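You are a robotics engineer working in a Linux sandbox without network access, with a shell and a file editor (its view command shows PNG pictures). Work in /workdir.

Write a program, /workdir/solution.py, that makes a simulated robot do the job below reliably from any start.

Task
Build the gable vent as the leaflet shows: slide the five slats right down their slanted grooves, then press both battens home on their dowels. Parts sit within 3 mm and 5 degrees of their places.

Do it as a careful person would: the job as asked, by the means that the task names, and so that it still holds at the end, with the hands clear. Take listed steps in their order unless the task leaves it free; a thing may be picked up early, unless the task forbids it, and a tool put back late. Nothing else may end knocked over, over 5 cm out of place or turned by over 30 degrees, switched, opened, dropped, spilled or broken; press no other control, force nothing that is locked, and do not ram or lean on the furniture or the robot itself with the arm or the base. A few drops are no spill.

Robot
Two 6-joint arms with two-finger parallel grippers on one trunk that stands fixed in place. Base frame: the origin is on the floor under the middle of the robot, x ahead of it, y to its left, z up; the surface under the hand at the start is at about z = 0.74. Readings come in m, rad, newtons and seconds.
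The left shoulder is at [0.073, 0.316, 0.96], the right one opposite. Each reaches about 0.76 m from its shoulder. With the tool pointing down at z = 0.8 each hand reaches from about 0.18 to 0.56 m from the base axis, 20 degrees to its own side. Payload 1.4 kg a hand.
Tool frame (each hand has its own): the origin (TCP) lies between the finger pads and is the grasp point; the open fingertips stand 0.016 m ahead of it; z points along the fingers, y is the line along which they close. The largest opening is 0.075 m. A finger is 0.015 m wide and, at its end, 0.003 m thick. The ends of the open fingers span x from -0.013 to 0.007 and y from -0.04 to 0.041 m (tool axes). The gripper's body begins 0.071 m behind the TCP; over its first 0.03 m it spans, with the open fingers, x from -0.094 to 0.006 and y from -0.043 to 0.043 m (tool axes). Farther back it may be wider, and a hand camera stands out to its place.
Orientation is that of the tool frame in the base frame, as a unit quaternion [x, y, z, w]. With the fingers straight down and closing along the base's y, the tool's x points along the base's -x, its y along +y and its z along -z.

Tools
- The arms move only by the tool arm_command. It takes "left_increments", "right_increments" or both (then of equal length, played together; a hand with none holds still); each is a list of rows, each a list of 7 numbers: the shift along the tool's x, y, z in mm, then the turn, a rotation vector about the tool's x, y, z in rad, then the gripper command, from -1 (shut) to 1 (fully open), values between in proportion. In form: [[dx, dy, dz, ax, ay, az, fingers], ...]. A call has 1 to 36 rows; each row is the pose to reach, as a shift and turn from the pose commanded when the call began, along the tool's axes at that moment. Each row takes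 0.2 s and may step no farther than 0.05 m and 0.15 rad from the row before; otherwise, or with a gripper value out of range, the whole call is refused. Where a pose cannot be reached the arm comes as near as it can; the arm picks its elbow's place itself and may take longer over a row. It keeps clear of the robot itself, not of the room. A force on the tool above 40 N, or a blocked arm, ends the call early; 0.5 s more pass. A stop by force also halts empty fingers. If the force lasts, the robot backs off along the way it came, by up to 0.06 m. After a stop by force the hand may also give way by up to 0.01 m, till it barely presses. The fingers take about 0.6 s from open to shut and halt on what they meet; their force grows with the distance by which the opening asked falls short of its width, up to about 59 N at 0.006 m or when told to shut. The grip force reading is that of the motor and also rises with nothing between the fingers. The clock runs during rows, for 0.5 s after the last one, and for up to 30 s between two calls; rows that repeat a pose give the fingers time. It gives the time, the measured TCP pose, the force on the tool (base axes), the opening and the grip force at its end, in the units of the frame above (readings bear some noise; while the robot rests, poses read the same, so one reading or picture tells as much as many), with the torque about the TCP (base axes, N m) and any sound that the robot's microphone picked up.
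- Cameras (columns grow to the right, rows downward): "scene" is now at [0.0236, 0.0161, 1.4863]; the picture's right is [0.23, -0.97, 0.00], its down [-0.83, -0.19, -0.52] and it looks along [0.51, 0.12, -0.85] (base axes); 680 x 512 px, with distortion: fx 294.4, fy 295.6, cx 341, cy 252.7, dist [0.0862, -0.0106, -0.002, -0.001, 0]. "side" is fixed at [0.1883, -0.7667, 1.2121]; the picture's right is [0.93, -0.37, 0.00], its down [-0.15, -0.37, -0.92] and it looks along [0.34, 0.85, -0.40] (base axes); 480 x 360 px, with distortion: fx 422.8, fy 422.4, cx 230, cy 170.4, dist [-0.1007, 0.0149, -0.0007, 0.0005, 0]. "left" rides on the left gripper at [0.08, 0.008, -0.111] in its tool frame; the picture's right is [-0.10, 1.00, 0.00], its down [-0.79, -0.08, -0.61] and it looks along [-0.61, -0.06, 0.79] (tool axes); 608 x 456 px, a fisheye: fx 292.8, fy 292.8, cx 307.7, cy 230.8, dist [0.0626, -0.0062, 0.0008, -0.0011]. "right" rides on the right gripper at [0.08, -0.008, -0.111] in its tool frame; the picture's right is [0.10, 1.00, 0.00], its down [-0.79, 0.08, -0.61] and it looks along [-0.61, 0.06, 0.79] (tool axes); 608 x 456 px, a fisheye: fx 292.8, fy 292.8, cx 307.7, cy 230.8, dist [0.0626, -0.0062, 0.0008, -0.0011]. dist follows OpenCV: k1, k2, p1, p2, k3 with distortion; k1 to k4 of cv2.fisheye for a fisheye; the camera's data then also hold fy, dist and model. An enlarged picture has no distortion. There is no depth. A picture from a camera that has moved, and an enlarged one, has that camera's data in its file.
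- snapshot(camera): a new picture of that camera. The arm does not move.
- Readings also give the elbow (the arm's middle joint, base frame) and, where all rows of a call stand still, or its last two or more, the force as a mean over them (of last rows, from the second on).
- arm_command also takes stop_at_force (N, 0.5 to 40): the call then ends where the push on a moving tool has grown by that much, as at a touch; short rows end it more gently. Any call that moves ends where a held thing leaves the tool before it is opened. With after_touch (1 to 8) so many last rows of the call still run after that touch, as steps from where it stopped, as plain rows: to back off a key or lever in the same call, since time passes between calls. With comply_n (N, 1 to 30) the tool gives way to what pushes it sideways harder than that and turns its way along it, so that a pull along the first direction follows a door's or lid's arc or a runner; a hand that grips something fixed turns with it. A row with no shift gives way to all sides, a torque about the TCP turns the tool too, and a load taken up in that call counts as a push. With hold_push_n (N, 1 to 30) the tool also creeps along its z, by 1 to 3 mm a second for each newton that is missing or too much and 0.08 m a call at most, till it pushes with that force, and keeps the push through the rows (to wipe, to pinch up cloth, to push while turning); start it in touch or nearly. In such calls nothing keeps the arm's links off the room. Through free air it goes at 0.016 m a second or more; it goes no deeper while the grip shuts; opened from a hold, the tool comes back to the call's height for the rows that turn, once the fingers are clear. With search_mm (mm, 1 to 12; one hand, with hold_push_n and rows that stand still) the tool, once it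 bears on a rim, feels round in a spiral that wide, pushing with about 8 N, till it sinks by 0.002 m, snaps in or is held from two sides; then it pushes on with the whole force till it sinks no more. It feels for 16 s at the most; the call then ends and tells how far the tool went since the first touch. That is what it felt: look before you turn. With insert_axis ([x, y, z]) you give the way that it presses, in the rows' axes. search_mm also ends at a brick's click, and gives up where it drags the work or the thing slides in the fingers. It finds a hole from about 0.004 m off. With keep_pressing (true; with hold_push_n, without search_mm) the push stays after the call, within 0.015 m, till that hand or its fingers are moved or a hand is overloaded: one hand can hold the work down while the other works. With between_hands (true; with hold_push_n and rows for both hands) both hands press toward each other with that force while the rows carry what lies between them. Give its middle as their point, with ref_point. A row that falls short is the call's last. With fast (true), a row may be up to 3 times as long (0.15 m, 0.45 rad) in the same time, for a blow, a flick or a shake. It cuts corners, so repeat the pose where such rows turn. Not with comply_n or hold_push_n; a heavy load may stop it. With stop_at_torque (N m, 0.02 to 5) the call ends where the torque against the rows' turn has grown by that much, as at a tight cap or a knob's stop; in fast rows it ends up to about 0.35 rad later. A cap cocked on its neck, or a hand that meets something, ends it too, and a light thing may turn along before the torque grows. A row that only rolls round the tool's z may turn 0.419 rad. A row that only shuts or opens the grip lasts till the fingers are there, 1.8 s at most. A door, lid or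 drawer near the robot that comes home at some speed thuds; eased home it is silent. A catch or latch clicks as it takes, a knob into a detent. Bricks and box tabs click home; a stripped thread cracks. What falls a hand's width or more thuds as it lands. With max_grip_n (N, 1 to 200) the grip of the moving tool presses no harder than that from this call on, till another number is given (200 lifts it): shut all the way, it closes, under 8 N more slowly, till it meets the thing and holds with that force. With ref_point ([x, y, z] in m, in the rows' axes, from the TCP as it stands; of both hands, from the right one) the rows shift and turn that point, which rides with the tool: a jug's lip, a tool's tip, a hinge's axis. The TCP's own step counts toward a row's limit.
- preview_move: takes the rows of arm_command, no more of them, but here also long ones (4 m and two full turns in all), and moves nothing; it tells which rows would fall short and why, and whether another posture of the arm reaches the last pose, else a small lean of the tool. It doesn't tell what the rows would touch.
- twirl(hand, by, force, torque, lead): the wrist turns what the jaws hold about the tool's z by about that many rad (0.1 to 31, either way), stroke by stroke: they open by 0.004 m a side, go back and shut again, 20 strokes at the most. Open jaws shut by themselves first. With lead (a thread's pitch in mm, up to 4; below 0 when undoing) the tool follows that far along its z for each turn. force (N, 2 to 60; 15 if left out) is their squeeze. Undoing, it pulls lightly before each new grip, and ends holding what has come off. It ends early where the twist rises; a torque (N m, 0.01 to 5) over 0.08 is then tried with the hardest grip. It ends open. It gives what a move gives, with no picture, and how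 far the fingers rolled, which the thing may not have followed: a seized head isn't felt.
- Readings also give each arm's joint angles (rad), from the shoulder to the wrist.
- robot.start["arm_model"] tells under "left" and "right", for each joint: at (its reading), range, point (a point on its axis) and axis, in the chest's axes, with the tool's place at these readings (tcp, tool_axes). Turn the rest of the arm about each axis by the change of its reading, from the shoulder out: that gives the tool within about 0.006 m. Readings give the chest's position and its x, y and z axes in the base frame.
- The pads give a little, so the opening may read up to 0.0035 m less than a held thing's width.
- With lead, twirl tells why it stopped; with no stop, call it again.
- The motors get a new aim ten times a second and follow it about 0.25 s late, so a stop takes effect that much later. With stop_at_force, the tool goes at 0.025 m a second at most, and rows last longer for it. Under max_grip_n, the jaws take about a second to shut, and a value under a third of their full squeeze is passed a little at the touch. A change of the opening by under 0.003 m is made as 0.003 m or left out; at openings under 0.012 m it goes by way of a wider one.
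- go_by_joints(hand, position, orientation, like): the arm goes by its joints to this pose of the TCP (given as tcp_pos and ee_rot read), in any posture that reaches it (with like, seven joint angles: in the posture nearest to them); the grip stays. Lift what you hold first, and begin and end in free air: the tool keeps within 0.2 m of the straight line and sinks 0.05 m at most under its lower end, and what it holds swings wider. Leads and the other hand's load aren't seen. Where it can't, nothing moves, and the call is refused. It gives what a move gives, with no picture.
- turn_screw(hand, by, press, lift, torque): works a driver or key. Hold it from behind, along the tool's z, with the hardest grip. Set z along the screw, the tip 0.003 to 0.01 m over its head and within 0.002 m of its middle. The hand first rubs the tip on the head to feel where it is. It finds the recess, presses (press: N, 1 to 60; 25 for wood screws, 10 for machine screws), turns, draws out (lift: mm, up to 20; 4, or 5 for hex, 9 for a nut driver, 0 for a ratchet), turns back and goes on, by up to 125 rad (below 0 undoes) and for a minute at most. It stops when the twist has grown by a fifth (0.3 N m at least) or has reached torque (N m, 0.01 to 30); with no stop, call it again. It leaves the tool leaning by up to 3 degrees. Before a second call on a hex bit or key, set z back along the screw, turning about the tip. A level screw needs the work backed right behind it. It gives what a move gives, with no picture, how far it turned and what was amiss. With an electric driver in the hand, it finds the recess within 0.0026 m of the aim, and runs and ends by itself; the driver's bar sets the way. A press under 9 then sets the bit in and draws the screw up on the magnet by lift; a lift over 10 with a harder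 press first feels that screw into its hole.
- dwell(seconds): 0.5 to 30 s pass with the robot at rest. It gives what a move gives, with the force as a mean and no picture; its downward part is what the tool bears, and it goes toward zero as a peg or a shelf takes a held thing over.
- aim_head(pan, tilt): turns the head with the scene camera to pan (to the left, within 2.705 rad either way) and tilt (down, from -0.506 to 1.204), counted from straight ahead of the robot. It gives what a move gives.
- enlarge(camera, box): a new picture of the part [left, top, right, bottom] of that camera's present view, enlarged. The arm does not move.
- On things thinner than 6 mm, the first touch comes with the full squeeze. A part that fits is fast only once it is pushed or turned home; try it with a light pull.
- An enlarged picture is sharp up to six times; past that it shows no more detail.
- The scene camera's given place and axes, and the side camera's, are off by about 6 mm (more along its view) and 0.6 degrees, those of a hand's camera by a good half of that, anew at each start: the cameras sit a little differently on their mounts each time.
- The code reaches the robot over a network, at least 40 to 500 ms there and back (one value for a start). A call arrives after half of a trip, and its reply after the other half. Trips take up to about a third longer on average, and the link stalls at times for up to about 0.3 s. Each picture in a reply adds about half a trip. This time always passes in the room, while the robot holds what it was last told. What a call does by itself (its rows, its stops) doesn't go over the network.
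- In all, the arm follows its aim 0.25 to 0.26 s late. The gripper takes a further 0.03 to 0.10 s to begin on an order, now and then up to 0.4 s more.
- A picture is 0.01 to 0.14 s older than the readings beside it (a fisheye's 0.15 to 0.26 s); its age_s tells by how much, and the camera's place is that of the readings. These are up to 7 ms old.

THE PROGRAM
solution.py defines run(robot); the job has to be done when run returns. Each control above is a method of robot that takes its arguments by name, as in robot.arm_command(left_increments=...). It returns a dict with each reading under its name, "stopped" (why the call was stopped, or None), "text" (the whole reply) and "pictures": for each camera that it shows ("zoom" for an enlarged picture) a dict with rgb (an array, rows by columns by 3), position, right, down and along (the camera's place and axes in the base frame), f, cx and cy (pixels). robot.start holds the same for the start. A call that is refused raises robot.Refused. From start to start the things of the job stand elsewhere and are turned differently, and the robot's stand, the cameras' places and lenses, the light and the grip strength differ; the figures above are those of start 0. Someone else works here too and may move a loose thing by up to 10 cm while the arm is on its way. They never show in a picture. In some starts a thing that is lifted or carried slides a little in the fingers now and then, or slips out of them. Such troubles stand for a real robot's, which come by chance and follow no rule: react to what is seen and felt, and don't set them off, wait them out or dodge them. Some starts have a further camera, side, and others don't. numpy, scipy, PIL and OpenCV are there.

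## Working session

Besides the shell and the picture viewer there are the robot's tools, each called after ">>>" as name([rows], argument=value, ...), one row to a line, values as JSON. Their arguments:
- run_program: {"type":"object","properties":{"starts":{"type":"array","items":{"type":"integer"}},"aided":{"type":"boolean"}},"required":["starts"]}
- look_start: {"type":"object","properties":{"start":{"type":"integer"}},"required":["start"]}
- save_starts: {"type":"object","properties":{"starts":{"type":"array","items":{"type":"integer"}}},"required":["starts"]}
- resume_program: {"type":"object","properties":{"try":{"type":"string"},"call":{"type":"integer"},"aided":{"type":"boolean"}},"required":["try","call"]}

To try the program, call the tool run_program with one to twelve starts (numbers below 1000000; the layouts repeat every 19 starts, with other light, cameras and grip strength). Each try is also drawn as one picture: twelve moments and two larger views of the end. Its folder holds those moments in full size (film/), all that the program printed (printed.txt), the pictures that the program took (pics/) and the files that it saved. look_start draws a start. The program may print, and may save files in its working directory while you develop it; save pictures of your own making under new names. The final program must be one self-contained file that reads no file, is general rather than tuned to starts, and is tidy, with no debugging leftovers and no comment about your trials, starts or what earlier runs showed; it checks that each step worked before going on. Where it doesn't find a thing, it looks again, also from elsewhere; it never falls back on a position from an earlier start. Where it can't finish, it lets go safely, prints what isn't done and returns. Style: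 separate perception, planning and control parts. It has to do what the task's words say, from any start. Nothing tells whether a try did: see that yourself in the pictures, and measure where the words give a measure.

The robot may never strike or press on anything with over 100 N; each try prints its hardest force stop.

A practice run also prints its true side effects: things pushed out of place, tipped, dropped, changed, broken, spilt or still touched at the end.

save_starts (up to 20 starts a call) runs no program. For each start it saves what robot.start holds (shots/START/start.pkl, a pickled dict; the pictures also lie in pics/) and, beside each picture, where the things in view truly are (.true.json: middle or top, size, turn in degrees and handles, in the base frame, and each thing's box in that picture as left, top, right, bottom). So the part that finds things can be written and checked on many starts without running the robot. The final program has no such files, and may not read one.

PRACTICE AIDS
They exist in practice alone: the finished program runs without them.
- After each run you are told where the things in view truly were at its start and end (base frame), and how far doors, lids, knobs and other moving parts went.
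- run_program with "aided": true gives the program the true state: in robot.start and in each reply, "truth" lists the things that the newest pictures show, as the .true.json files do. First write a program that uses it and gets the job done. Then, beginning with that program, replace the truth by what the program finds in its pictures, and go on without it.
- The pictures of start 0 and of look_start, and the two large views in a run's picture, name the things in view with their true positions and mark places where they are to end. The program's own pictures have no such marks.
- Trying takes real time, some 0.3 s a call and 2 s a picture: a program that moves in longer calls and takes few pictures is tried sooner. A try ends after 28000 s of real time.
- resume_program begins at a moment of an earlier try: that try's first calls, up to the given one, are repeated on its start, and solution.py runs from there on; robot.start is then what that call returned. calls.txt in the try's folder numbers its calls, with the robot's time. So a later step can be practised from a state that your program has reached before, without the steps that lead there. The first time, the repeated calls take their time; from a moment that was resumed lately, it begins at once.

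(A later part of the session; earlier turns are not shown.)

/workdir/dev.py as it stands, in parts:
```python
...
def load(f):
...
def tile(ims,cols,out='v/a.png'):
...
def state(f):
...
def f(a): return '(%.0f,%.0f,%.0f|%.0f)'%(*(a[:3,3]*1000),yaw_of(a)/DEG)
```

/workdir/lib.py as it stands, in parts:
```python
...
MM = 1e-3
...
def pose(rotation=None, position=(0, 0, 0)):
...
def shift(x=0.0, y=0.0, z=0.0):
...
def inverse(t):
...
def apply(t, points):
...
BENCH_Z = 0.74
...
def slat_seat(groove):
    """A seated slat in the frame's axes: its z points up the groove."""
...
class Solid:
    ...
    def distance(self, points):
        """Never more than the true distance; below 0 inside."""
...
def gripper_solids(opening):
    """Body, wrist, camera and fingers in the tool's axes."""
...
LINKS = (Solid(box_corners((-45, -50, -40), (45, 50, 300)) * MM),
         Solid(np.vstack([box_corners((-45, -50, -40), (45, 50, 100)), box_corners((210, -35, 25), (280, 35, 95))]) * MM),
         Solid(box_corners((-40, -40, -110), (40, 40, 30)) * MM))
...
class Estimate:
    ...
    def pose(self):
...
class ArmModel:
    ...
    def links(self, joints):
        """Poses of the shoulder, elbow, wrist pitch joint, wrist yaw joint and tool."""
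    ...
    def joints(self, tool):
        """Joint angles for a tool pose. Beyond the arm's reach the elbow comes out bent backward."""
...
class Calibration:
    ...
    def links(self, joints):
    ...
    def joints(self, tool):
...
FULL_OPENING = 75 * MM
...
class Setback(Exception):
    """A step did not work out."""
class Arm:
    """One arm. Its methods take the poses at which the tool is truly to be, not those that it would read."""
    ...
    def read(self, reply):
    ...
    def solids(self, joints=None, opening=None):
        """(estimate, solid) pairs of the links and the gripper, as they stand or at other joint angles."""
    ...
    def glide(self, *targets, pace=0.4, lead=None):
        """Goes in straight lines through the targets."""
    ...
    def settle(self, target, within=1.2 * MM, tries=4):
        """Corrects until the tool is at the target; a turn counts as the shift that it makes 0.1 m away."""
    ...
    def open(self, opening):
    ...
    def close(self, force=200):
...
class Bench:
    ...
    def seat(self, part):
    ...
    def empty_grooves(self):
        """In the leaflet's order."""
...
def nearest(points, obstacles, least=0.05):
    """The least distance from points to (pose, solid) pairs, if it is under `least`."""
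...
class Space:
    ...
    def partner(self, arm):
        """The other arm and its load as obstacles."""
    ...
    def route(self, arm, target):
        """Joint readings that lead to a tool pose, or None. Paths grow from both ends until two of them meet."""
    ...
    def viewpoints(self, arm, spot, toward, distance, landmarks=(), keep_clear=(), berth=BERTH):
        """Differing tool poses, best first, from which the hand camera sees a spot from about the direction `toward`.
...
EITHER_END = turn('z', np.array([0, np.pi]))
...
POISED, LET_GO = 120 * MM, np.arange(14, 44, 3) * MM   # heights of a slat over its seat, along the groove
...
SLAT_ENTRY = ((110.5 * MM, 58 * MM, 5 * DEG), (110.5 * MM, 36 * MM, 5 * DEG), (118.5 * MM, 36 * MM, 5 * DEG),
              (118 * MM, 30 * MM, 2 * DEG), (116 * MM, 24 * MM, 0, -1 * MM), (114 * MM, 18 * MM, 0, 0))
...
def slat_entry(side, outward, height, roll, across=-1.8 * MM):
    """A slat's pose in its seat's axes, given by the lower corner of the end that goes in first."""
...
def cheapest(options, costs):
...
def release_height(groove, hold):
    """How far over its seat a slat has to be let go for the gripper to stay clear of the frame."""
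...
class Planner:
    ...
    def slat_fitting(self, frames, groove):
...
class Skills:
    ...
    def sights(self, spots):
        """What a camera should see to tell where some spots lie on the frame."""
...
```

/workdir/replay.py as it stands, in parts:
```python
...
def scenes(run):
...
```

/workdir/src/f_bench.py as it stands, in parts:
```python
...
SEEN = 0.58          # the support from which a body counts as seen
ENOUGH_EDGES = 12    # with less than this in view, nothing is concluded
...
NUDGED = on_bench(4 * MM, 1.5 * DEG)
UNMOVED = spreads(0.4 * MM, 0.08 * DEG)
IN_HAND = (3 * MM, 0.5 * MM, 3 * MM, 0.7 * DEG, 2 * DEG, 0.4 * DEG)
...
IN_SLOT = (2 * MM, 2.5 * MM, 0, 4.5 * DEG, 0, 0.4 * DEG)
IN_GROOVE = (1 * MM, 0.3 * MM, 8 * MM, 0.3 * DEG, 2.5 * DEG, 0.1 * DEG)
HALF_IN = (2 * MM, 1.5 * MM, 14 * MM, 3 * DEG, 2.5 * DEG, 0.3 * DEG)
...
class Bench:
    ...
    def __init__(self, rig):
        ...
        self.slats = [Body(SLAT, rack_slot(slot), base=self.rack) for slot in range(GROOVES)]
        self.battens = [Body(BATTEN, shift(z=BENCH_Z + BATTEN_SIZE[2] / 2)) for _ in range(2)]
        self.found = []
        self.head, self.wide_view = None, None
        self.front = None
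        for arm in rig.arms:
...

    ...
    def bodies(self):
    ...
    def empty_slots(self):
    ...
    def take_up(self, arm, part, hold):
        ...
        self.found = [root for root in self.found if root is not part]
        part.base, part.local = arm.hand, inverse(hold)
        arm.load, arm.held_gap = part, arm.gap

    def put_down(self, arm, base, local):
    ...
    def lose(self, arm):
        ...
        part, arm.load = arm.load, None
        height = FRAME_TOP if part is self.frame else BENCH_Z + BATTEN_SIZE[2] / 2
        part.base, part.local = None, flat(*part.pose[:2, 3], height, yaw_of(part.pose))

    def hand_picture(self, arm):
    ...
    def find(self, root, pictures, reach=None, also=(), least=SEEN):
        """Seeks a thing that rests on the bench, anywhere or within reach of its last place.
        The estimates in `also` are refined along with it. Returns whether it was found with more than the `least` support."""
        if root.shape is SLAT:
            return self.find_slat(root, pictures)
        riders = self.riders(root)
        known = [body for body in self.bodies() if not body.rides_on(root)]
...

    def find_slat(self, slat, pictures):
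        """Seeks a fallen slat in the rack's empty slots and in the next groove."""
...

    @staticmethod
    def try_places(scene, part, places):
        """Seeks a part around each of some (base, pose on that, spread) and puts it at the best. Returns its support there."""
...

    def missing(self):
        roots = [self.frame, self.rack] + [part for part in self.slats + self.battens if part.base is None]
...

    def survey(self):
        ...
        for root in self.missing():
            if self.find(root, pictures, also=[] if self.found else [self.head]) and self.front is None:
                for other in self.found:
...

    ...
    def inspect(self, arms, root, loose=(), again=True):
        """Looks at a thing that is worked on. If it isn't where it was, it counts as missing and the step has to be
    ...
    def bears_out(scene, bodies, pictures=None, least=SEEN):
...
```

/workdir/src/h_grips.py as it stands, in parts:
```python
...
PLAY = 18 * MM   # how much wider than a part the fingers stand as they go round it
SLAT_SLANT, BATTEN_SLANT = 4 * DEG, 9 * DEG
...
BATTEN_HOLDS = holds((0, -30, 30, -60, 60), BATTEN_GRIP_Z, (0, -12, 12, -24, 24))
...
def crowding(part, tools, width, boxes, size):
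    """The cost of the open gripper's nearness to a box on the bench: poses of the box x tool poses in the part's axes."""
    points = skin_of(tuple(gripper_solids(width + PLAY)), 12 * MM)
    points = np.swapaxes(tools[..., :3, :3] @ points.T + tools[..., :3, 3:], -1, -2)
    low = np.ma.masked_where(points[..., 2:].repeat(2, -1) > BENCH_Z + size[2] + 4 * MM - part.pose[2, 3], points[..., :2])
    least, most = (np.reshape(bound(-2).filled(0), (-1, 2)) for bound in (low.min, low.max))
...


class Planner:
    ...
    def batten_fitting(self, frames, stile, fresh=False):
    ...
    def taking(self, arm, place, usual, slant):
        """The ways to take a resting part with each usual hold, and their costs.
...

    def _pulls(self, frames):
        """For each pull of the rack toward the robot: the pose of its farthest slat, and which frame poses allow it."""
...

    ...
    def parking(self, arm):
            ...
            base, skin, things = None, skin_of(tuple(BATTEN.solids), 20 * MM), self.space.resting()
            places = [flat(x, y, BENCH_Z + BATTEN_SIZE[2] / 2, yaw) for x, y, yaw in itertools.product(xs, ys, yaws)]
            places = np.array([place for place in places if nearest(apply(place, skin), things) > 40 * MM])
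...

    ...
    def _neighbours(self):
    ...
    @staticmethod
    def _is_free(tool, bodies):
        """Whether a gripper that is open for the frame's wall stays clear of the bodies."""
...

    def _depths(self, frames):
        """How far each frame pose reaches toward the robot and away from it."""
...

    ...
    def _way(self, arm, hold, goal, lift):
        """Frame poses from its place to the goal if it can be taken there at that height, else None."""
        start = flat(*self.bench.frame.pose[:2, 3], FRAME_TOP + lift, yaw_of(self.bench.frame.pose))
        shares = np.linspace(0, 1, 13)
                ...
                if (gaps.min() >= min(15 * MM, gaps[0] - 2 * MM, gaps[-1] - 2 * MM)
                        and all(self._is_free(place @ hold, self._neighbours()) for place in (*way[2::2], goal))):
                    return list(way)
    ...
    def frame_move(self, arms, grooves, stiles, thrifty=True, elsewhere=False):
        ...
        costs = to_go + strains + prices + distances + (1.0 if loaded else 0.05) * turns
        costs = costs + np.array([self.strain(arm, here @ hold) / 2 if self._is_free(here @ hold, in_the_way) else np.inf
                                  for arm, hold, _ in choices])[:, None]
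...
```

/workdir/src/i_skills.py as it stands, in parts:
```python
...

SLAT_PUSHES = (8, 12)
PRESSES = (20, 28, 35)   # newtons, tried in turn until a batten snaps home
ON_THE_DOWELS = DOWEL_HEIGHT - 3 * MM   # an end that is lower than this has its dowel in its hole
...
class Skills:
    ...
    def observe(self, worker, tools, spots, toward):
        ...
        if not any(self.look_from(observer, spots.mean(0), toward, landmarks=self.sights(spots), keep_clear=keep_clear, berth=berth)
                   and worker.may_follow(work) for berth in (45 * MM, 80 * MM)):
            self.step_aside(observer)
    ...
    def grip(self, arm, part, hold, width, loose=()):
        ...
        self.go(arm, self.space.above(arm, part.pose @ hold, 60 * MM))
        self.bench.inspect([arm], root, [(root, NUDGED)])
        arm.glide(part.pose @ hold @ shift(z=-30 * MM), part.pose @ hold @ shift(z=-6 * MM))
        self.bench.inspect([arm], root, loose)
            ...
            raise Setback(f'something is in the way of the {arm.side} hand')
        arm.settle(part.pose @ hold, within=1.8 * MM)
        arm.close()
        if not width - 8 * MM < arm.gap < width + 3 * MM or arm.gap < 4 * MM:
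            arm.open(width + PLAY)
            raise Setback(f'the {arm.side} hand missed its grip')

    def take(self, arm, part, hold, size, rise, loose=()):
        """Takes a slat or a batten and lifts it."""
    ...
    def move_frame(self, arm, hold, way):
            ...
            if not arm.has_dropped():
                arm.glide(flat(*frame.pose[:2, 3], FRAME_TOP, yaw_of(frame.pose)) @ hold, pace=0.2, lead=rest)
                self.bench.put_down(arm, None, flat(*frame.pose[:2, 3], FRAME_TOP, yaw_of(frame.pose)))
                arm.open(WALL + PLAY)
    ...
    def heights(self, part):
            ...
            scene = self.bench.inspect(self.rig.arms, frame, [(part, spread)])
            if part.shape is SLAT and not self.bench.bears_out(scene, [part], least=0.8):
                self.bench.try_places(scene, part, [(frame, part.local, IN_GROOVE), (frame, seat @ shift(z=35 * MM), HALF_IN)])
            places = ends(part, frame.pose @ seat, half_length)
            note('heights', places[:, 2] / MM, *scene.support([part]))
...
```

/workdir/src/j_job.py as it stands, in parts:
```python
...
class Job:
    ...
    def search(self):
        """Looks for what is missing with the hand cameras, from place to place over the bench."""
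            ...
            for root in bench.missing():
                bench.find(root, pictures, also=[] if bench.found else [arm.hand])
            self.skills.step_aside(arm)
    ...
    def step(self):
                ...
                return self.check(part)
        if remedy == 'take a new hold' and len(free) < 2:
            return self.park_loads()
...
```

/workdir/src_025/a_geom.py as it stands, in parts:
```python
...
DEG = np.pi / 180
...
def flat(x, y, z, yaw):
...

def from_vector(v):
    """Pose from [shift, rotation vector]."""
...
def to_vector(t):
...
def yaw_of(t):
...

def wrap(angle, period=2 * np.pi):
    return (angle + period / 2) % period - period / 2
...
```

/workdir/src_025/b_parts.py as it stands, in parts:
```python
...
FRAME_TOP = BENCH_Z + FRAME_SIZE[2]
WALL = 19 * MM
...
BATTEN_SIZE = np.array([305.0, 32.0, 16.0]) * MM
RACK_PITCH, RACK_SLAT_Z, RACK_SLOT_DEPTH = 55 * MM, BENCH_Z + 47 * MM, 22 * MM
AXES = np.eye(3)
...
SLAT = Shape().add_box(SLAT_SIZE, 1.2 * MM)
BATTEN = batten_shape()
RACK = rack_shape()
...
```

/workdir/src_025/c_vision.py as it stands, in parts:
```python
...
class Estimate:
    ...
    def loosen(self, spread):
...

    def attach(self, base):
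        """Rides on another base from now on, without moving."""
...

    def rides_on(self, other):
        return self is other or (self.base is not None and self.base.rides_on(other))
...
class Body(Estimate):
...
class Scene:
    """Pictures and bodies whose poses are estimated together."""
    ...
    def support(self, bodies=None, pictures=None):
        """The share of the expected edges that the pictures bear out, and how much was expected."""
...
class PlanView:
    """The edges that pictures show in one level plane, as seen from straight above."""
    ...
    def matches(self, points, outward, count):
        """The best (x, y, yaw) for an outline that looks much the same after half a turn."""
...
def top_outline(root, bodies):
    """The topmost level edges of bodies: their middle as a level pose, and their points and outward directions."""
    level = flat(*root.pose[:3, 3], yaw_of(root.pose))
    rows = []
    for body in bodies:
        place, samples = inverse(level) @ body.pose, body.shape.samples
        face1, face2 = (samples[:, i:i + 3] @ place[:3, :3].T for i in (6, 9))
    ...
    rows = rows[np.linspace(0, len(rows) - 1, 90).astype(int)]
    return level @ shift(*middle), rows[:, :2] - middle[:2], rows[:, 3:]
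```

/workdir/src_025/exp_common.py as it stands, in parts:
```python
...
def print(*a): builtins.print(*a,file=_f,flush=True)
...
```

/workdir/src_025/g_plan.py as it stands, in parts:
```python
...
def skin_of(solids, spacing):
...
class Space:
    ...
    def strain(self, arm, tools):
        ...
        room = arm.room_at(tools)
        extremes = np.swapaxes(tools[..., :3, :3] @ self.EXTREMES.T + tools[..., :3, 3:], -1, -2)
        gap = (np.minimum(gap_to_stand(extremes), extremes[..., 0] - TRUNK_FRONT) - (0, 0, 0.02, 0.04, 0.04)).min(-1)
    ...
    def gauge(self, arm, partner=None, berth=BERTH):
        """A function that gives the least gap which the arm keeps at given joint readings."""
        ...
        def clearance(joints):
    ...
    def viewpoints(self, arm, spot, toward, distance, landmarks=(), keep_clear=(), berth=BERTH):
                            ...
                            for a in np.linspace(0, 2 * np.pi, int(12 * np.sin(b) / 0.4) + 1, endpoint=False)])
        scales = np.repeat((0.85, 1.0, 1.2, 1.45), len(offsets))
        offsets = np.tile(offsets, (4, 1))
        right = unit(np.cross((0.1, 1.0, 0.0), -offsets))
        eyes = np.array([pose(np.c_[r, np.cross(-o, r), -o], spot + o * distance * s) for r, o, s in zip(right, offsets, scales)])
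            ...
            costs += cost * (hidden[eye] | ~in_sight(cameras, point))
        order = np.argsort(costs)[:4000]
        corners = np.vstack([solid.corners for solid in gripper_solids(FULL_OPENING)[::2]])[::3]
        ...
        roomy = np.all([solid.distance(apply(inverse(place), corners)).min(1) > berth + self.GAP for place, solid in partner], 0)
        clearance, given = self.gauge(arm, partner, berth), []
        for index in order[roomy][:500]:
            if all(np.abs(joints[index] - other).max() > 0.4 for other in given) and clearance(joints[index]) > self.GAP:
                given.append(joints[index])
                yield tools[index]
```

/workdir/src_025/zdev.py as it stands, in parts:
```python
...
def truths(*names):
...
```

View /workdir/v/a.png

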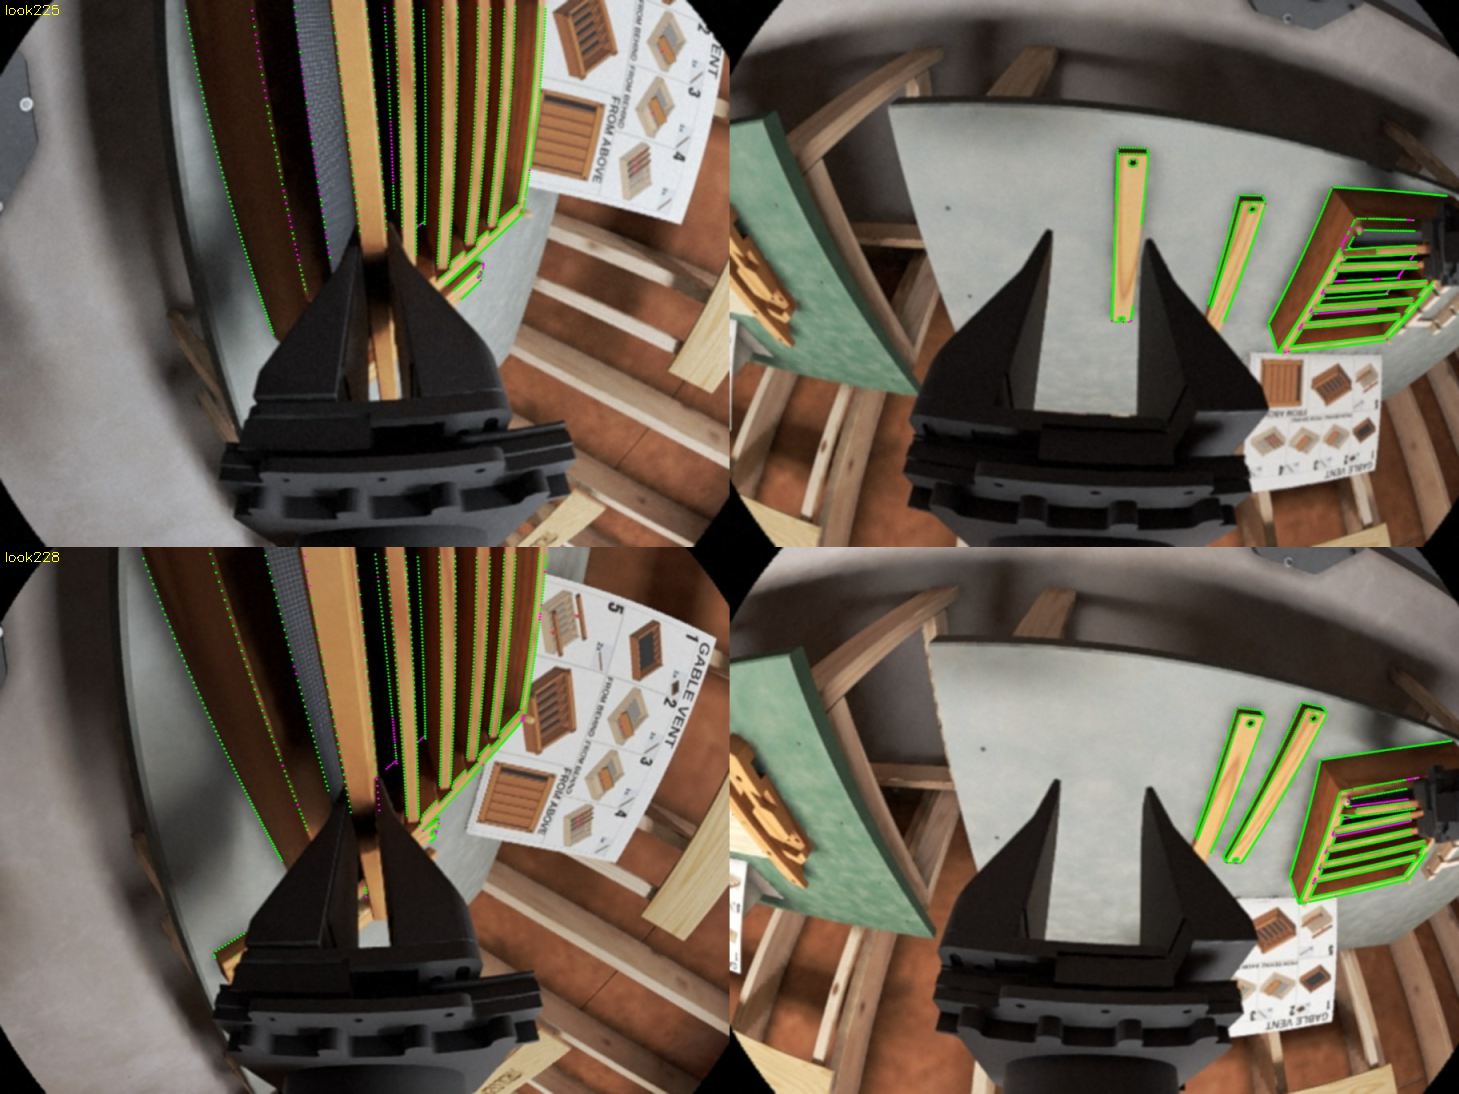

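```bash
cd /workdir && cat > t29.py <<'E'
from replay import *
import sys,re
for run in sorted(sum([glob.glob('runs/'+a+'*') for a in sys.argv[1:]],[])):
    F=open(run+'/scenes.pkl','rb');S={}
    while True:
        try: s=pickle.load(F);S[s['n']]=s
        except EOFError: break
    L=[l for l in open(run+'/out.txt') if 'preview' not in l];out=[]
    for i,l in enumerate(L):
        m=re.match(r'#(\d+) entered',l)
        if m:
            s=S[int(m[1])];B={a:(p,b) for a,p,b in s['bodies']}
            n,p=[(a,p) for a,(p,b) in B.items() if b=='hand'][0]
            cam=s['cams'][n[0]=='s'][1];d=apply(inverse(B['frame'][0]),cam[:3,3])-apply(inverse(B['frame'][0]),p[:3,3])
            bad=any('did not find' in k for k in L[i:i+4])
            out.append('%s%3.0f%s'%(n[0],np.linalg.norm(d)*100,'!' if bad else ' '))
    print(run[5:].ljust(12),' '.join(out))
E
python3 t29.py 024 026 027
```

```text
024_start22  s 39  s 39  s 39  s 39  s 40  b 34  b 34 
024_start29  s 28  s 27  s 27  s 27  s 27  b 41  b 34 
024_start31  s 27  s 27  s 27  s 27  s 27  b 34  b 41 
024_start35  s 39  s 39  s 40  s 39  s 39  b 29  b 34 
024_start36  s 27  s 27  s 27  s 27  s 27  b 41  b 41 
024_start37  s 39  s 39  s 39  s 39  s 39  b 29  b 34 
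024_start38  s 39  s 39  s 32  s 32  s 27  b 28  b 29 
024_start39  s 39  s 33  s 39  s 39  s 39  b 28  b 34 
024_start40  s 32  s 32  s 32  s 32  s 32  b 34  b 28 
024_start42  s 38  s 39  s 39  s 39  s 33  b 29  b 35 
026_start27  s 38  s 39  s 39  s 55! s 39  b 33  b 29 
026_start32  s 39  s 32  s 32  s 27  b 34  b 34 
026_start43  s 32  s 39  s 39  s 54! s 39  b 34  b 34  b 34  b 40 
026_start47  s 32  s 32  s 39  s 56  b 29  b 34 
027_start10  s 27  s 27  s 27  s 27  s 27  b 58  b 41 
027_start11  s 38  s 32  s 32  s 39  s 39  b 41  b 29 
027_start13  s 38  s 33  s 32  s 32  s 27  b 34  b 28 
027_start15  s 27  s 27  s 27  s 27  s 27  b 41  b 35 
027_start18  s 74  s 38  s 67  s 64  s 61  b 34  b 28 
027_start2   s 32  s 32  s 39  s 39  s 33  b 28  b 34 
027_start4   s 39  s 39  s 39  s 39  s 32  b 34  b 41 
027_start46  s 39  s 39  s 39  s 39  s 57! s 39  b 28  b 34 
027_start49  s 38  s 32  s 32  s 39  s 40  b 35  b 28 
027_start51  s 32  s 33  s 39  s 27  s 27  b 34  b 34 
027_start53  s 27  s 27  s 27  s 27  s 27  b 41  b 34 
027_start9   s 32  s 33  s 39  s 39  s 55! s 56  b 28  b 34 
```

```bash
cd /workdir && cat > t30.py <<'E'
from dev import *
for fn in ['runs/027_start46/state229.pkl','runs/027_start9/state226.pkl','runs/026_start27/state398.pkl','runs/026_start43/state368.pkl']:
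    J=state(fn);B=J.bench;sp=J.space;sk=J.skills;arm=J.rig.left;ob=J.rig.right;frame=B.frame;slat=arm.load
    groove=B.empty_grooves()[0];seat=slat_seat(groove)
    end=cheapest(EITHER_END,J.planner.slat_fitting(frame.pose[None],groove)[0,0])
    tool=lambda s:frame.pose@seat@s@end@inverse(slat.local)
    side=np.sign(apply(inverse(frame.pose),ob.model.base)[0])
    mouths=apply(frame.pose@seat,[(x,4*MM,50*MM) for x in(-.11,.11)])
    tools=[tool(shift(z=POISED)),tool(slat_entry(side,*SLAT_ENTRY[0])),tool(shift(z=release_height(groove,end@inverse(slat.local))))]
    work=arm.calibration.joints(np.array(tools))
    kc=[(e.pose,s) for j in work for e,s in arm.solids(j)]+sp.partner(ob)[len(arm.solids()):]
    for berth in (.02,.035,.045,.08):
        t=time.time()
        V=list(itertools.islice(sp.viewpoints(ob,mouths.mean(0),frame.pose[:3,:3]@(.5*side,.45,1),.27,landmarks=sk.sights(mouths),keep_clear=kc,berth=berth),4))
        print(fn[9:],berth,len(V),[(f(v),sp.route(ob,v) is not None) for v in V[:3]],'%.1f'%(time.time()-t))
E
python3 t30.py
```

```text
start46/state229.pkl 0.02 4 [('(496,-146,920|108)', True), ('(509,-120,993|-64)', True), ('(525,-128,909|-64)', True)] 0.6
start46/state229.pkl 0.035 4 [('(507,-103,1069|-61)', True), ('(512,-153,979|-55)', True), ('(555,-206,1007|90)', True)] 0.8
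start46/state229.pkl 0.045 4 [('(535,-249,983|-61)', True), ('(594,-261,898|24)', True), ('(505,-233,1016|-81)', True)] 1.0
start46/state229.pkl 0.08 0 [] 0.4
start9/state226.pkl 0.02 4 [('(490,-136,1000|-64)', False), ('(483,-218,946|80)', False), ('(469,-173,995|-91)', False)] 3.9
start9/state226.pkl 0.035 0 [] 1.6
start9/state226.pkl 0.045 0 [] 1.1
start9/state226.pkl 0.08 0 [] 0.4
start27/state398.pkl 0.02 4 [('(538,-265,973|-78)', True), ('(463,-185,985|117)', True), ('(461,-142,1082|-76)', True)] 0.9
start27/state398.pkl 0.035 4 [('(484,-237,1031|-67)', True), ('(504,-254,1008|-96)', True), ('(453,-196,981|98)', True)] 0.8
start27/state398.pkl 0.045 1 [('(584,-271,905|24)', True)] 1.2
start27/state398.pkl 0.08 0 [] 0.4
start43/state368.pkl 0.02 4 [('(519,-126,914|102)', True), ('(491,-180,899|78)', True), ('(441,-165,1003|-95)', True)] 1.2
start43/state368.pkl 0.035 4 [('(462,-228,957|116)', True), ('(471,-250,1028|-67)', True), ('(444,-206,982|98)', True)] 1.0
start43/state368.pkl 0.045 3 [('(532,-312,916|13)', True), ('(538,-282,958|41)', True), ('(417,-267,1025|130)', True)] 1.6
start43/state368.pkl 0.08 0 [] 0.5
```

```bash
cd /workdir && cat > ed.py <<'E'
def sub(f,a,b):
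    f='/workdir/src/'+f;s=open(f).read(); assert s.count(a)==1,(f,a,s.count(a)); open(f,'w').write(s.replace(a,b))
def between(f,a,b,new):
    f='/workdir/src/'+f;s=open(f).read();assert s.count(a)==1,(f,a,s.count(a));i=s.index(a);j=s.index(b,i) if b else len(s);open(f,'w').write(s[:i]+new+s[j:])
E
python3 - <<'E'
from ed import *
sub('a_geom.py','''def from_vector(v):''','''def apply_each(poses, points):
    """The same points under each pose of a stack."""
    return np.swapaxes(poses[..., :3, :3] @ points.T + poses[..., :3, 3:], -1, -2)


def from_vector(v):''')
sub('g_plan.py',"extremes = np.swapaxes(tools[..., :3, :3] @ self.EXTREMES.T + tools[..., :3, 3:], -1, -2)","extremes = apply_each(tools, self.EXTREMES)")
sub('h_grips.py',"""    points = skin_of(tuple(gripper_solids(width + PLAY)), 12 * MM)
    points = np.swapaxes(tools[..., :3, :3] @ points.T + tools[..., :3, 3:], -1, -2)
""","""    points = apply_each(tools, skin_of(tuple(gripper_solids(width + PLAY)), 12 * MM))
""")
between('g_plan.py',"        order = np.argsort(costs)[:4000]",None,'''        clearance, given = self.gauge(arm, partner, berth), []
        for batch in np.array_split(np.argsort(costs), len(costs) // 500 + 1):
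            for index in batch[self._may_pass(arm, joints[batch], partner, berth + self.GAP)][:40]:
                if all(np.abs(joints[index] - other).max() > 0.4 for other in given) and clearance(joints[index]) > self.GAP:
                    given.append(joints[index])
                    yield tools[index]

    @staticmethod
    def _may_pass(arm, joints, obstacles, gap):
        """A rough test for many joint readings at once: the indices of those at which the arm's corners keep the gap."""
        places = [*arm.calibration.links(joints)[1:], *[arm.calibration.tool(joints)] * 5]
        solids = [*LINKS[1:], *gripper_solids(FULL_OPENING)[:3], *gripper_solids(FULL_OPENING)[4::4]]
        points = np.concatenate([apply_each(place, solid.corners) for place, solid in zip(places, solids)], 1)
        index = np.flatnonzero(points[..., 2].min(1) > BENCH_Z)
        for place, solid in obstacles:
            index = index[solid.distance(apply(inverse(place), points[index])).min(1) > gap]
        return index
''')
sub('g_plan.py',"""        scales = np.repeat((0.85, 1.0, 1.2, 1.45), len(offsets))
        offsets = np.tile(offsets, (4, 1))
""","""        scales = np.repeat((0.85, 1.0, 1.2, 1.45, 1.7), len(offsets))
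        offsets = np.tile(offsets, (5, 1))
""")
E
sed -i 's/for berth in (.02,.035,.045,.08)/for berth in (.03,.045,.08)/' t30.py; sed -i 's/(f(v),sp.route(ob,v) is not None)/(f(v@ob.lens.local),sp.route(ob,v) is not None)/' t30.py; python3 t30.py
```

```text
start46/state229.pkl 0.03 4 [('(503,-236,1074|-155)', True), ('(503,-236,1074|-2)', True), ('(541,-264,947|-161)', True)] 0.5
start46/state229.pkl 0.045 4 [('(498,-202,1170|-11)', True), ('(528,-388,1008|-175)', True), ('(467,-356,1074|180)', True)] 0.5
start46/state229.pkl 0.08 0 [] 0.3
start9/state226.pkl 0.03 4 [('(479,-209,1170|-129)', False), ('(429,-415,1008|173)', True), ('(428,-305,1129|-169)', False)] 2.2
start9/state226.pkl 0.045 1 [('(191,-357,1119|-42)', True)] 0.6
start9/state226.pkl 0.08 0 [] 0.3
start27/state398.pkl 0.03 4 [('(520,-393,1008|180)', True), ('(416,-206,1108|14)', True), ('(416,-206,1108|-5)', True)] 0.4
start27/state398.pkl 0.045 4 [('(448,-470,1042|168)', True), ('(557,-378,1119|-24)', True), ('(376,-416,1119|-170)', True)] 0.6
start27/state398.pkl 0.08 0 [] 0.3
start43/state368.pkl 0.03 4 [('(421,-275,1074|8)', True), ('(368,-378,1074|170)', True), ('(508,-405,1008|-175)', True)] 0.5
start43/state368.pkl 0.045 4 [('(545,-391,1119|-24)', True), ('(436,-482,1042|173)', True), ('(341,-353,1184|-40)', True)] 1.0
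start43/state368.pkl 0.08 0 [] 0.3
```

```bash
cd /workdir && python3 - <<'E'
from ed import *
sub('i_skills.py',"for berth in (45 * MM, 80 * MM)):","for berth in (45 * MM, 28 * MM, 80 * MM)):")
# deeper hold on battens
sub('i_skills.py',"""        arm.settle(part.pose @ hold, within=1.8 * MM)
        arm.close()
""","""        arm.settle(part.pose @ hold, within=1.8 * MM)
        if part.shape is BATTEN:
            arm.glide(shift(z=-DOWN_TO_BENCH) @ part.pose @ hold)
        arm.close()
""")
sub('i_skills.py',"SLAT_PUSHES = (8, 12)\n","DOWN_TO_BENCH = 4 * MM   # the fingertips go right down beside a batten, which leaves them little to hold\nSLAT_PUSHES = (8, 12)\n")
sub('i_skills.py',"self.bench.inspect([arm], root, [(root, NUDGED)])\n","self.bench.inspect([arm], root, [(root, ASKEW if root is self.bench.fallen else NUDGED)])\n")
# fallen battens
sub('f_bench.py',"UNMOVED =","ASKEW = (6 * MM, 6 * MM, 10 * MM, 5 * DEG, 7 * DEG, 2 * DEG)\nUNMOVED =")
sub('f_bench.py',"""        self.found = []
""","""        self.found = []
        self.fallen = None   # a batten that has fallen and is not known to lie flat on the bench
""")
sub('f_bench.py',"""        part.base, part.local = arm.hand, inverse(hold)
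""","""        self.fallen = None if part is self.fallen else self.fallen
        part.base, part.local = arm.hand, inverse(hold)
""")
sub('f_bench.py',"""        height = FRAME_TOP if part is self.frame else BENCH_Z + BATTEN_SIZE[2] / 2
        part.base, part.local = None, flat(*part.pose[:2, 3], height, yaw_of(part.pose))
""","""        self.fallen = part if part.shape is BATTEN else self.fallen
        part.base, part.local = None, level(part.pose, FRAME_TOP if part is self.frame else BATTEN_Z)
""")
sub('f_bench.py',"""        if root.shape is SLAT:
            return self.find_slat(root, pictures)
        riders""","""        riders""")
sub('f_bench.py',"Body(BATTEN, shift(z=BENCH_Z + BATTEN_SIZE[2] / 2))","Body(BATTEN, shift(z=BATTEN_Z))")
sub('h_grips.py',"flat(x, y, BENCH_Z + BATTEN_SIZE[2] / 2, yaw)","flat(x, y, BATTEN_Z, yaw)")
sub('b_parts.py',"RACK_PITCH, RACK","BATTEN_Z = BENCH_Z + BATTEN_SIZE[2] / 2\nRACK_PITCH, RACK")
sub('a_geom.py',"def wrap(angle",'''def level(t, height):
    """The level pose at that height which is the same in plan."""
    return flat(*t[:2, 3], height, yaw_of(t))


def wrap(angle''')
sub('c_vision.py',"    level = flat(*root.pose[:3, 3], yaw_of(root.pose))\n    rows = []","    plan, rows = level(root.pose, root.pose[2, 3]), []")
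sub('c_vision.py',"inverse(level) @ body.pose","inverse(plan) @ body.pose")
sub('c_vision.py',"return level @ shift(*middle)","return plan @ shift(*middle)")
between('c_vision.py',"    def attach(self","    def rides_on","")
sub('h_grips.py',"start = flat(*self.bench.frame.pose[:2, 3], FRAME_TOP + lift, yaw_of(self.bench.frame.pose))","start = level(self.bench.frame.pose, FRAME_TOP + lift)")
sub('i_skills.py',"arm.glide(flat(*frame.pose[:2, 3], FRAME_TOP, yaw_of(frame.pose)) @ hold","arm.glide(level(frame.pose, FRAME_TOP) @ hold")
sub('i_skills.py',"put_down(arm, None, flat(*frame.pose[:2, 3], FRAME_TOP, yaw_of(frame.pose)))","put_down(arm, None, level(frame.pose, FRAME_TOP))")
between('f_bench.py',"    def find_slat(self","    @staticmethod\n    def try_places",'''    def seek(self, root, pictures, also=()):
        """Seeks a missing thing wherever it may be. Returns whether it was found."""
        if root.shape is SLAT:
            return self.find_slat(root, pictures)
        if root is self.fallen:
            return self.find_batten(root, pictures)
        return self.find(root, pictures, also=also)

    def find_slat(self, slat, pictures):
        """Seeks a fallen slat in the rack's empty slots and in the next groove."""
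        places = [(self.rack, slot, (12 * MM, *IN_SLOT[1:])) for slot in self.empty_slots()]
        places += [(self.frame, slat_seat(groove) @ shift(z=height), spread) for groove in self.empty_grooves()[:1]
                   for height, spread in ((0, IN_GROOVE), (35 * MM, HALF_IN))]
        return self.try_places(Scene(pictures, self.bodies() + [slat]), slat, places, SEEN)

    def find_batten(self, batten, pictures):
        """Seeks a fallen batten flat on the bench, and then on top of other things or leaning on them."""
        batten.local = level(batten.pose, BATTEN_Z)
        if self.find(batten, pictures, least=0.88):
            self.fallen = None
            return True
        _, points, outward = top_outline(batten, [batten])
        others = [body for body in self.bodies() if body.shape is BATTEN]
        places = [(None, flat(x, y, BATTEN_Z + rise, yaw), ASKEW) for rise in np.array([8, 38, 68]) * MM for x, y, yaw
                  in PlanView(pictures, BATTEN_Z + rise + BATTEN_SIZE[2] / 2, *self.AREA, others).matches(points, outward, 4)]
        if self.try_places(Scene(pictures, self.bodies() + [batten]), batten, places, 0.7):
            self.found.append(batten)
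        return batten in self.found

''')
between('f_bench.py',"    def try_places","    def missing",'''    def try_places(scene, part, places, least):
        """Seeks a part around each of some (base, pose on that, spread) and puts it at the best place, if that has
        more than the `least` support. Returns whether there was one."""
        results = [(least, part.base, part.local)]
        for part.base, part.local, spread in places:
            scene.search(part.loosen(spread), [part])
            share, expected = scene.support([part])
            results.append((share * min(1, expected / ENOUGH_EDGES), part.base, part.local))
        share, part.base, part.local = max(results, key=lambda result: result[0])
        note('places', part, md(to_vector(inverse(level(part.pose, 0)) @ part.pose)), [round(r[0], 2) for r in results])
        return share > least

''')
sub('f_bench.py',"if self.find(root, pictures, also=[] if self.found else [self.head])","if self.seek(root, pictures, also=[] if self.found else [self.head])")
sub('j_job.py',"bench.find(root, pictures, also=[] if bench.found else [arm.hand])","bench.seek(root, pictures, also=[] if bench.found else [arm.hand])")
sub('i_skills.py',"""            if part.shape is SLAT and not self.bench.bears_out(scene, [part], least=0.8):
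                self.bench.try_places(scene, part, [(frame, part.local, IN_GROOVE), (frame, seat @ shift(z=35 * MM), HALF_IN)])
""","""            share = scene.support([part])[0]
            if part.shape is SLAT and share < 0.8:
                self.bench.try_places(scene, part, [(frame, seat @ shift(z=35 * MM), HALF_IN)], share + 0.05)
""")
sub('h_grips.py',"""    def _pulls(self, frames):""",'''    def fallen_hold(self, stiles):
        """The hold by which the batten that lies on other things is best picked up."""
        batten, frame = self.bench.fallen, self.bench.frame.pose[None]
        tools, costs = self.taking(self.rig.right, batten.pose, BATTEN_HOLDS, BATTEN_SLANT)
        costs = costs + np.min([self.batten_fitting(frame, stile, fresh=True)[0].min(1) for stile in stiles], 0)
        others = [body for body in self.bench.bodies() if body is not batten]
        gaps = np.array([[self._leeway(batten.pose @ tool, BATTEN_SIZE[1], others) for tool in row] for row in tools])
        return cheapest(tools, costs + 500 * np.maximum(2 * MM - gaps, 0))

    def _pulls(self, frames):''')
between('h_grips.py',"    def _is_free(tool","    def _depths",'''    def _leeway(tool, width, bodies):
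        """How far a gripper that is open for a part of that width stays from the bodies, up to 5 mm."""
        points = apply(tool, skin_of(tuple(gripper_solids(width + PLAY)), 12 * MM))
        return nearest(points, [(body.pose, solid) for body in bodies for solid in body.shape.solids], 5 * MM)

''')
sub('h_grips.py',"all(self._is_free(place @ hold, self._neighbours()) for place","all(self._leeway(place @ hold, WALL, self._neighbours()) > 4 * MM for place")
sub('h_grips.py',"if self._is_free(here @ hold, in_the_way) else np.inf","if self._leeway(here @ hold, WALL, in_the_way) > 4 * MM else np.inf")
sub('j_job.py',"""        if remedy == 'take a new hold' and""","""        if self.bench.fallen is not None:
            return self.skills.take(self.rig.right, self.bench.fallen, self.planner.fallen_hold(stiles), BATTEN_SIZE, 60 * MM)
        if remedy == 'take a new hold' and""")
E
cat > inj2.py <<'E'

# ---- fault injection (development only): battens fall on their way
_cnt=[0];_rng=np.random.default_rng()
_travel=Arm.travel
def _travel2(self,path):
    if self.load is not None and self.load.shape is BATTEN:
        _cnt[0]+=1
        if _cnt[0] in(1,2,4,5):
            u=_rng.uniform(.35,1.);k=int(u*len(path));P=[self.joints,*path];k=min(k,len(path)-1)
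            _travel(self,list(path[:k])+[P[k]+(u*len(path)-k)*(P[k+1]-P[k])])
            note('INJECTED DROP',u,self.load)
            self.open(self.gap+14*MM);load,self.load=self.load,None
            self.glide(self.pose@shift(z=-25*MM));self.close();self.load=load
            truths('batten');raise Setback('injected')
    return _travel(self,path)
Arm.travel=_travel2
E
./build.sh inj2.py && python3 t12.py 2>&1 | tail -3
```

```text
16 front 0.284 (497,42,804|14) ->r[   0 -143](488,30,844|-60) slat 0.17 0.54 pull 90 (0.17) bat 1 1.10 bat -1 0.70 3s
17 front 0.270 (472,26,804|-175) slat 0.00 0.00 pull 110 (0.00) bat 1 2.50 ->l[   0 -143](405,-90,804|-180) bat -1 0.40 2s
18 front 0.286 (475,58,804|-84) ->l[   0 -143](507,50,844|-60) slat 0.17 0.17 pull 40 (0.17) bat 1 1.70 bat -1 1.00 4s
```

>>> run_program(starts=[56,46,9,53,48,4], aided=true)

```text
start 56: the program ran to its end; ended at 987 s after 454 calls; force stops 0; side effects: none; picture: runs/028_start56/film.png
truly, at the start (base frame, m): vent frame middle [0.475, 0.058, 0.779], turned -84.0 degrees; cedar slat middle [0.358, 0.35, 0.787], turned -72.0 degrees; cedar slat middle [0.411, 0.367, 0.787], turned -72.0 degrees; cedar slat middle [0.463, 0.384, 0.787], turned -72.0 degrees; cedar slat middle [0.515, 0.401, 0.787], turned -72.0 degrees; cedar slat middle [0.568, 0.418, 0.787], turned -72.0 degrees; cedar batten middle [0.511, -0.192, 0.748], turned -92.0 degrees; cedar batten middle [0.565, -0.331, 0.748], turned 88.0 degrees; slat rack middle [0.463, 0.384, 0.757], turned -72.0 degrees
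truly, at the end (base frame, m): vent frame middle [0.473, -0.024, 0.779], turned -69.0 degrees; cedar slat middle [0.395, -0.054, 0.774], turned -69.0 degrees; cedar slat middle [0.438, -0.037, 0.774], turned -69.0 degrees; cedar slat middle [0.481, -0.021, 0.774], turned -69.0 degrees; cedar slat middle [0.524, -0.005, 0.774], turned -69.0 degrees; cedar slat middle [0.567, 0.011, 0.774], turned 111.0 degrees; cedar batten middle [0.518, -0.144, 0.82], turned -69.0 degrees; cedar batten middle [0.539, -0.238, 0.748], turned 103.0 degrees; slat rack middle [0.461, 0.383, 0.757], turned -72.0 degrees
Not done: 0 of the slats and 2 of the battens are not home (injected).

start 46: the program ran to its end; ended at 811 s after 442 calls; force stops 0; side effects: none; picture: runs/028_start46/film.png
truly, at the start (base frame, m): vent frame middle [0.576, -0.021, 0.779], turned 6.0 degrees; cedar slat middle [0.407, 0.311, 0.787], turned -72.0 degrees; cedar slat middle [0.459, 0.328, 0.787], turned -72.0 degrees; cedar slat middle [0.512, 0.345, 0.787], turned -72.0 degrees; cedar slat middle [0.564, 0.362, 0.787], turned -72.0 degrees; cedar slat middle [0.616, 0.38, 0.787], turned -72.0 degrees; cedar batten middle [0.5, -0.251, 0.748], turned -88.0 degrees; cedar batten middle [0.523, -0.323, 0.748], turned 95.0 degrees; slat rack middle [0.512, 0.345, 0.757], turned -72.0 degrees
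truly, at the end (base frame, m): vent frame middle [0.494, -0.065, 0.779], turned -79.0 degrees; cedar slat middle [0.408, 0.31, 0.787], turned -72.0 degrees; cedar slat middle [0.461, 0.326, 0.787], turned -72.0 degrees; cedar slat middle [0.512, 0.343, 0.787], turned -72.0 degrees; cedar slat middle [0.486, -0.054, 0.78], turned -89.0 degrees; cedar slat middle [0.593, -0.046, 0.774], turned -79.0 degrees; cedar batten middle [0.5, -0.251, 0.748], turned -88.0 degrees; cedar batten middle [0.523, -0.323, 0.748], turned 95.0 degrees; slat rack middle [0.513, 0.343, 0.757], turned -72.0 degrees
Not done: 4 of the slats and 2 of the battens are not home (a fitted part is not to be seen in its seat).

start 9: the program ran to its end; ended at 1060 s after 495 calls; force stops 2, the hardest at 40 N; side effects: none; picture: runs/028_start9/film.png
truly, at the start (base frame, m): vent frame middle [0.554, -0.067, 0.779], turned -68.0 degrees; cedar slat middle [0.413, 0.25, 0.787], turned -89.0 degrees; cedar slat middle [0.468, 0.25, 0.787], turned -89.0 degrees; cedar slat middle [0.523, 0.251, 0.787], turned -89.0 degrees; cedar slat middle [0.578, 0.252, 0.787], turned -89.0 degrees; cedar slat middle [0.633, 0.252, 0.787], turned -89.0 degrees; cedar batten middle [0.56, -0.3, 0.748], turned -82.0 degrees; cedar batten middle [0.52, -0.463, 0.748], turned -84.0 degrees; slat rack middle [0.523, 0.251, 0.757], turned -89.0 degrees
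truly, at the end (base frame, m): vent frame middle [0.507, -0.065, 0.779], turned -81.0 degrees; cedar slat middle [0.424, -0.078, 0.774], turned -81.0 degrees; cedar slat middle [0.47, -0.071, 0.774], turned -81.0 degrees; cedar slat middle [0.515, -0.064, 0.774], turned -81.0 degrees; cedar slat middle [0.561, -0.057, 0.774], turned -81.0 degrees; cedar slat middle [0.606, -0.049, 0.774], turned -81.0 degrees; cedar batten middle [0.525, -0.184, 0.812], turned -81.0 degrees; cedar batten middle [0.496, 0.034, 0.812], turned -81.0 degrees; slat rack middle [0.518, 0.25, 0.757], turned -90.0 degrees
Not done: 0 of the slats and 1 of the battens are not home (something is in the way of the right hand).

start 53: the program ran to its end; ended at 958 s after 442 calls; force stops 0; side effects: vent batten1 on the floor; vent batten2 was dropped, not set down; vent batten1 was dropped, not set down; picture: runs/028_start53/film.png
truly, at the start (base frame, m): vent frame middle [0.557, -0.111, 0.779], turned 77.0 degrees; cedar slat middle [0.397, 0.252, 0.787], turned -104.0 degrees; cedar slat middle [0.45, 0.238, 0.787], turned -104.0 degrees; cedar slat middle [0.503, 0.224, 0.787], turned -104.0 degrees; cedar slat middle [0.557, 0.211, 0.787], turned -104.0 degrees; cedar slat middle [0.61, 0.197, 0.787], turned -104.0 degrees; cedar batten middle [0.553, -0.333, 0.748], turned -89.0 degrees; cedar batten middle [0.578, -0.54, 0.748], turned -41.0 degrees; slat rack middle [0.503, 0.224, 0.757], turned -104.0 degrees
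truly, at the end (base frame, m): 
Not done: 0 of the slats and 2 of the battens are not home (injected).

start 48: the program ran to its end; ended at 825 s after 425 calls; force stops 0; side effects: none; picture: runs/028_start48/film.png
truly, at the start (base frame, m): vent frame middle [0.514, 0.029, 0.779], turned 78.0 degrees; cedar slat middle [0.368, 0.317, 0.787], turned -59.0 degrees; cedar slat middle [0.415, 0.346, 0.787], turned -59.0 degrees; cedar slat middle [0.462, 0.374, 0.787], turned -59.0 degrees; cedar slat middle [0.51, 0.402, 0.787], turned -59.0 degrees; cedar slat middle [0.557, 0.43, 0.787], turned -59.0 degrees; cedar batten middle [0.457, -0.205, 0.748], turned -74.0 degrees; cedar batten middle [0.584, -0.376, 0.748], turned -91.0 degrees; slat rack middle [0.462, 0.374, 0.757], turned -59.0 degrees
truly, at the end (base frame, m): vent frame middle [0.527, -0.272, 0.779], turned 147.0 degrees; cedar slat middle [0.573, -0.203, 0.774], turned -33.0 degrees; cedar slat middle [0.547, -0.241, 0.774], turned -33.0 degrees; cedar slat middle [0.522, -0.279, 0.774], turned -33.0 degrees; cedar slat middle [0.497, -0.318, 0.774], turned -33.0 degrees; cedar slat middle [0.472, -0.356, 0.774], turned 147.0 degrees; cedar batten middle [0.436, -0.218, 0.819], turned 144.0 degrees; cedar batten middle [0.552, -0.487, 0.748], turned -105.0 degrees; slat rack middle [0.463, 0.374, 0.757], turned -59.0 degrees
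Not done: 0 of the slats and 2 of the battens are not home (a thing is not where it was).

start 4: the program ran to its end; ended at 1198 s after 672 calls; force stops 0; side effects: vent batten1 was dropped, not set down; vent batten2 was dropped, not set down; picture: runs/028_start4/film.png
truly, at the start (base frame, m): vent frame middle [0.538, -0.012, 0.779], turned -88.0 degrees; cedar slat middle [0.378, 0.267, 0.787], turned -87.0 degrees; cedar slat middle [0.433, 0.27, 0.787], turned -87.0 degrees; cedar slat middle [0.488, 0.273, 0.787], turned -87.0 degrees; cedar slat middle [0.543, 0.275, 0.787], turned -87.0 degrees; cedar slat middle [0.598, 0.278, 0.787], turned -87.0 degrees; cedar batten middle [0.507, -0.222, 0.748], turned -86.0 degrees; cedar batten middle [0.522, -0.387, 0.748], turned 88.0 degrees; slat rack middle [0.488, 0.273, 0.757], turned -87.0 degrees
truly, at the end (base frame, m): vent frame middle [0.46, -0.15, 0.779], turned -80.0 degrees; cedar slat middle [0.378, -0.166, 0.774], turned -80.0 degrees; cedar slat middle [0.423, -0.158, 0.774], turned -80.0 degrees; cedar slat middle [0.468, -0.149, 0.774], turned -80.0 degrees; cedar slat middle [0.514, -0.141, 0.774], turned -80.0 degrees; cedar slat middle [0.559, -0.132, 0.774], turned 100.0 degrees; cedar batten middle [0.481, -0.268, 0.812], turned -80.0 degrees; cedar batten middle [0.433, -0.548, 0.756], turned -88.0 degrees; slat rack middle [0.488, 0.273, 0.757], turned -87.0 degrees
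Not done: 0 of the slats and 1 of the battens are not home (the held part is not to be made out).
```

```bash
cd /workdir && grep -v preview runs/028_start46/out.txt | awk '{c=substr($1,2)+0; if(c>=95&&c<=150)print}' | grep -v -E "survey" | cut -c1-150 | head -50
```

```text
#95     glide l 5 [-0.6  0.4 -1.5 -0.2  0.   0.1] [ 0.9  0.4  0.5] room 0.61
#96 look l[ 1.3  0.7  0.   0.1 -0.1 -0.1] slat3:0.84(14) rack:0.91(73)
#97     glide l 1 [-0.4  1.   0.1 -0.3 -0.3  0. ] [ 0.3 -0.1  1.4] room 0.62
#99     glide l 8 [ 0.2 -0.   4.8 -0.   0.   0. ] [ 0.5  0.4 -1.5] room 0.30
#102   ! arm_command stopped in row 10 (left hand): the held thing left the tool; the commanded pose is now the measured one
#102 SETBACK the left hand has lost its load
#111 find frame@(491,-70,804|-79.3) 0.865 [0.87 0.39 0.24 0.34 0.4]
#111 places slat3@(463,-75,748|-79.1) [   0.    0.  748.    0.    0.    0.] [0.58 0.3 0.12 0.1 0.22]
#114 look l[ 1.1  0.7 -0.9  0.1 -0.1 -0.1] rack:0.91(16) batten0:0.96(46) batten1:0.93(19) frame:0.88(172)
#114 places slat3@(463,-75,748|-79.1) [   0.    0.  748.    0.    0.    0.] [0.58 0 0 0.18 0.18]
#119 look l[ 0.5  1.3 -1.1  0.2 -0.2 -0.3] rack:0.93(78) batten0:0.92(28) frame:0.90(131)
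#119 places slat3@(463,-75,748|-79.1) [   0.    0.  748.    0.    0.    0.] [0.58 0.01 0.13 0.27 0.39]
#124 look r[-0.2 -1.5 -0.9  0.1 -0.1 -0.1] rack:0.90(107) batten1:0.96(26) frame:0.83(142)
#124 places slat3@(463,-75,748|-79.1) [   0.    0.  748.    0.    0.    0.] [0.58 0.09 0.21 0.04 0.18]
#129 look r[-1.2 -0.2 -0.1 -0.5 -0.3  0.1] rack:0.90(49) batten0:0.87(34) batten1:0.94(35) frame:0.79(161)
#129 places slat3@(463,-75,748|-79.1) [   0.    0.  748.    0.    0.    0.] [0.58 0.1 0.17 0.1 0.29]
#131 SETBACK not all parts are to be found
#137 find frame@(492,-69,804|-79.4) 0.868 [0.87 0.43 0.35 0.26 0.4]
#137 places slat3@(463,-75,748|-79.1) [   0.    0.  748.    0.    0.    0.] [0.58 0.29 0.12 0.15 0.23]
#140 look l[ 1.1  1.   0.5 -0.2 -0.1 -0. ] rack:0.88(39) frame:0.87(84)
#140 places slat3@(463,-75,748|-79.1) [   0.    0.  748.    0.    0.    0.] [0.58 0.49 0.31 0.35 0.28]
#145 look l[-0.5  0.9 -0.8  0.1 -0.3 -0.4] rack:0.92(78) frame:0.86(119)
#145 places slat3@(463,-75,748|-79.1) [   0.    0.  748.    0.    0.    0.] [0.58 0.11 0.09 0.4 0.44]
```

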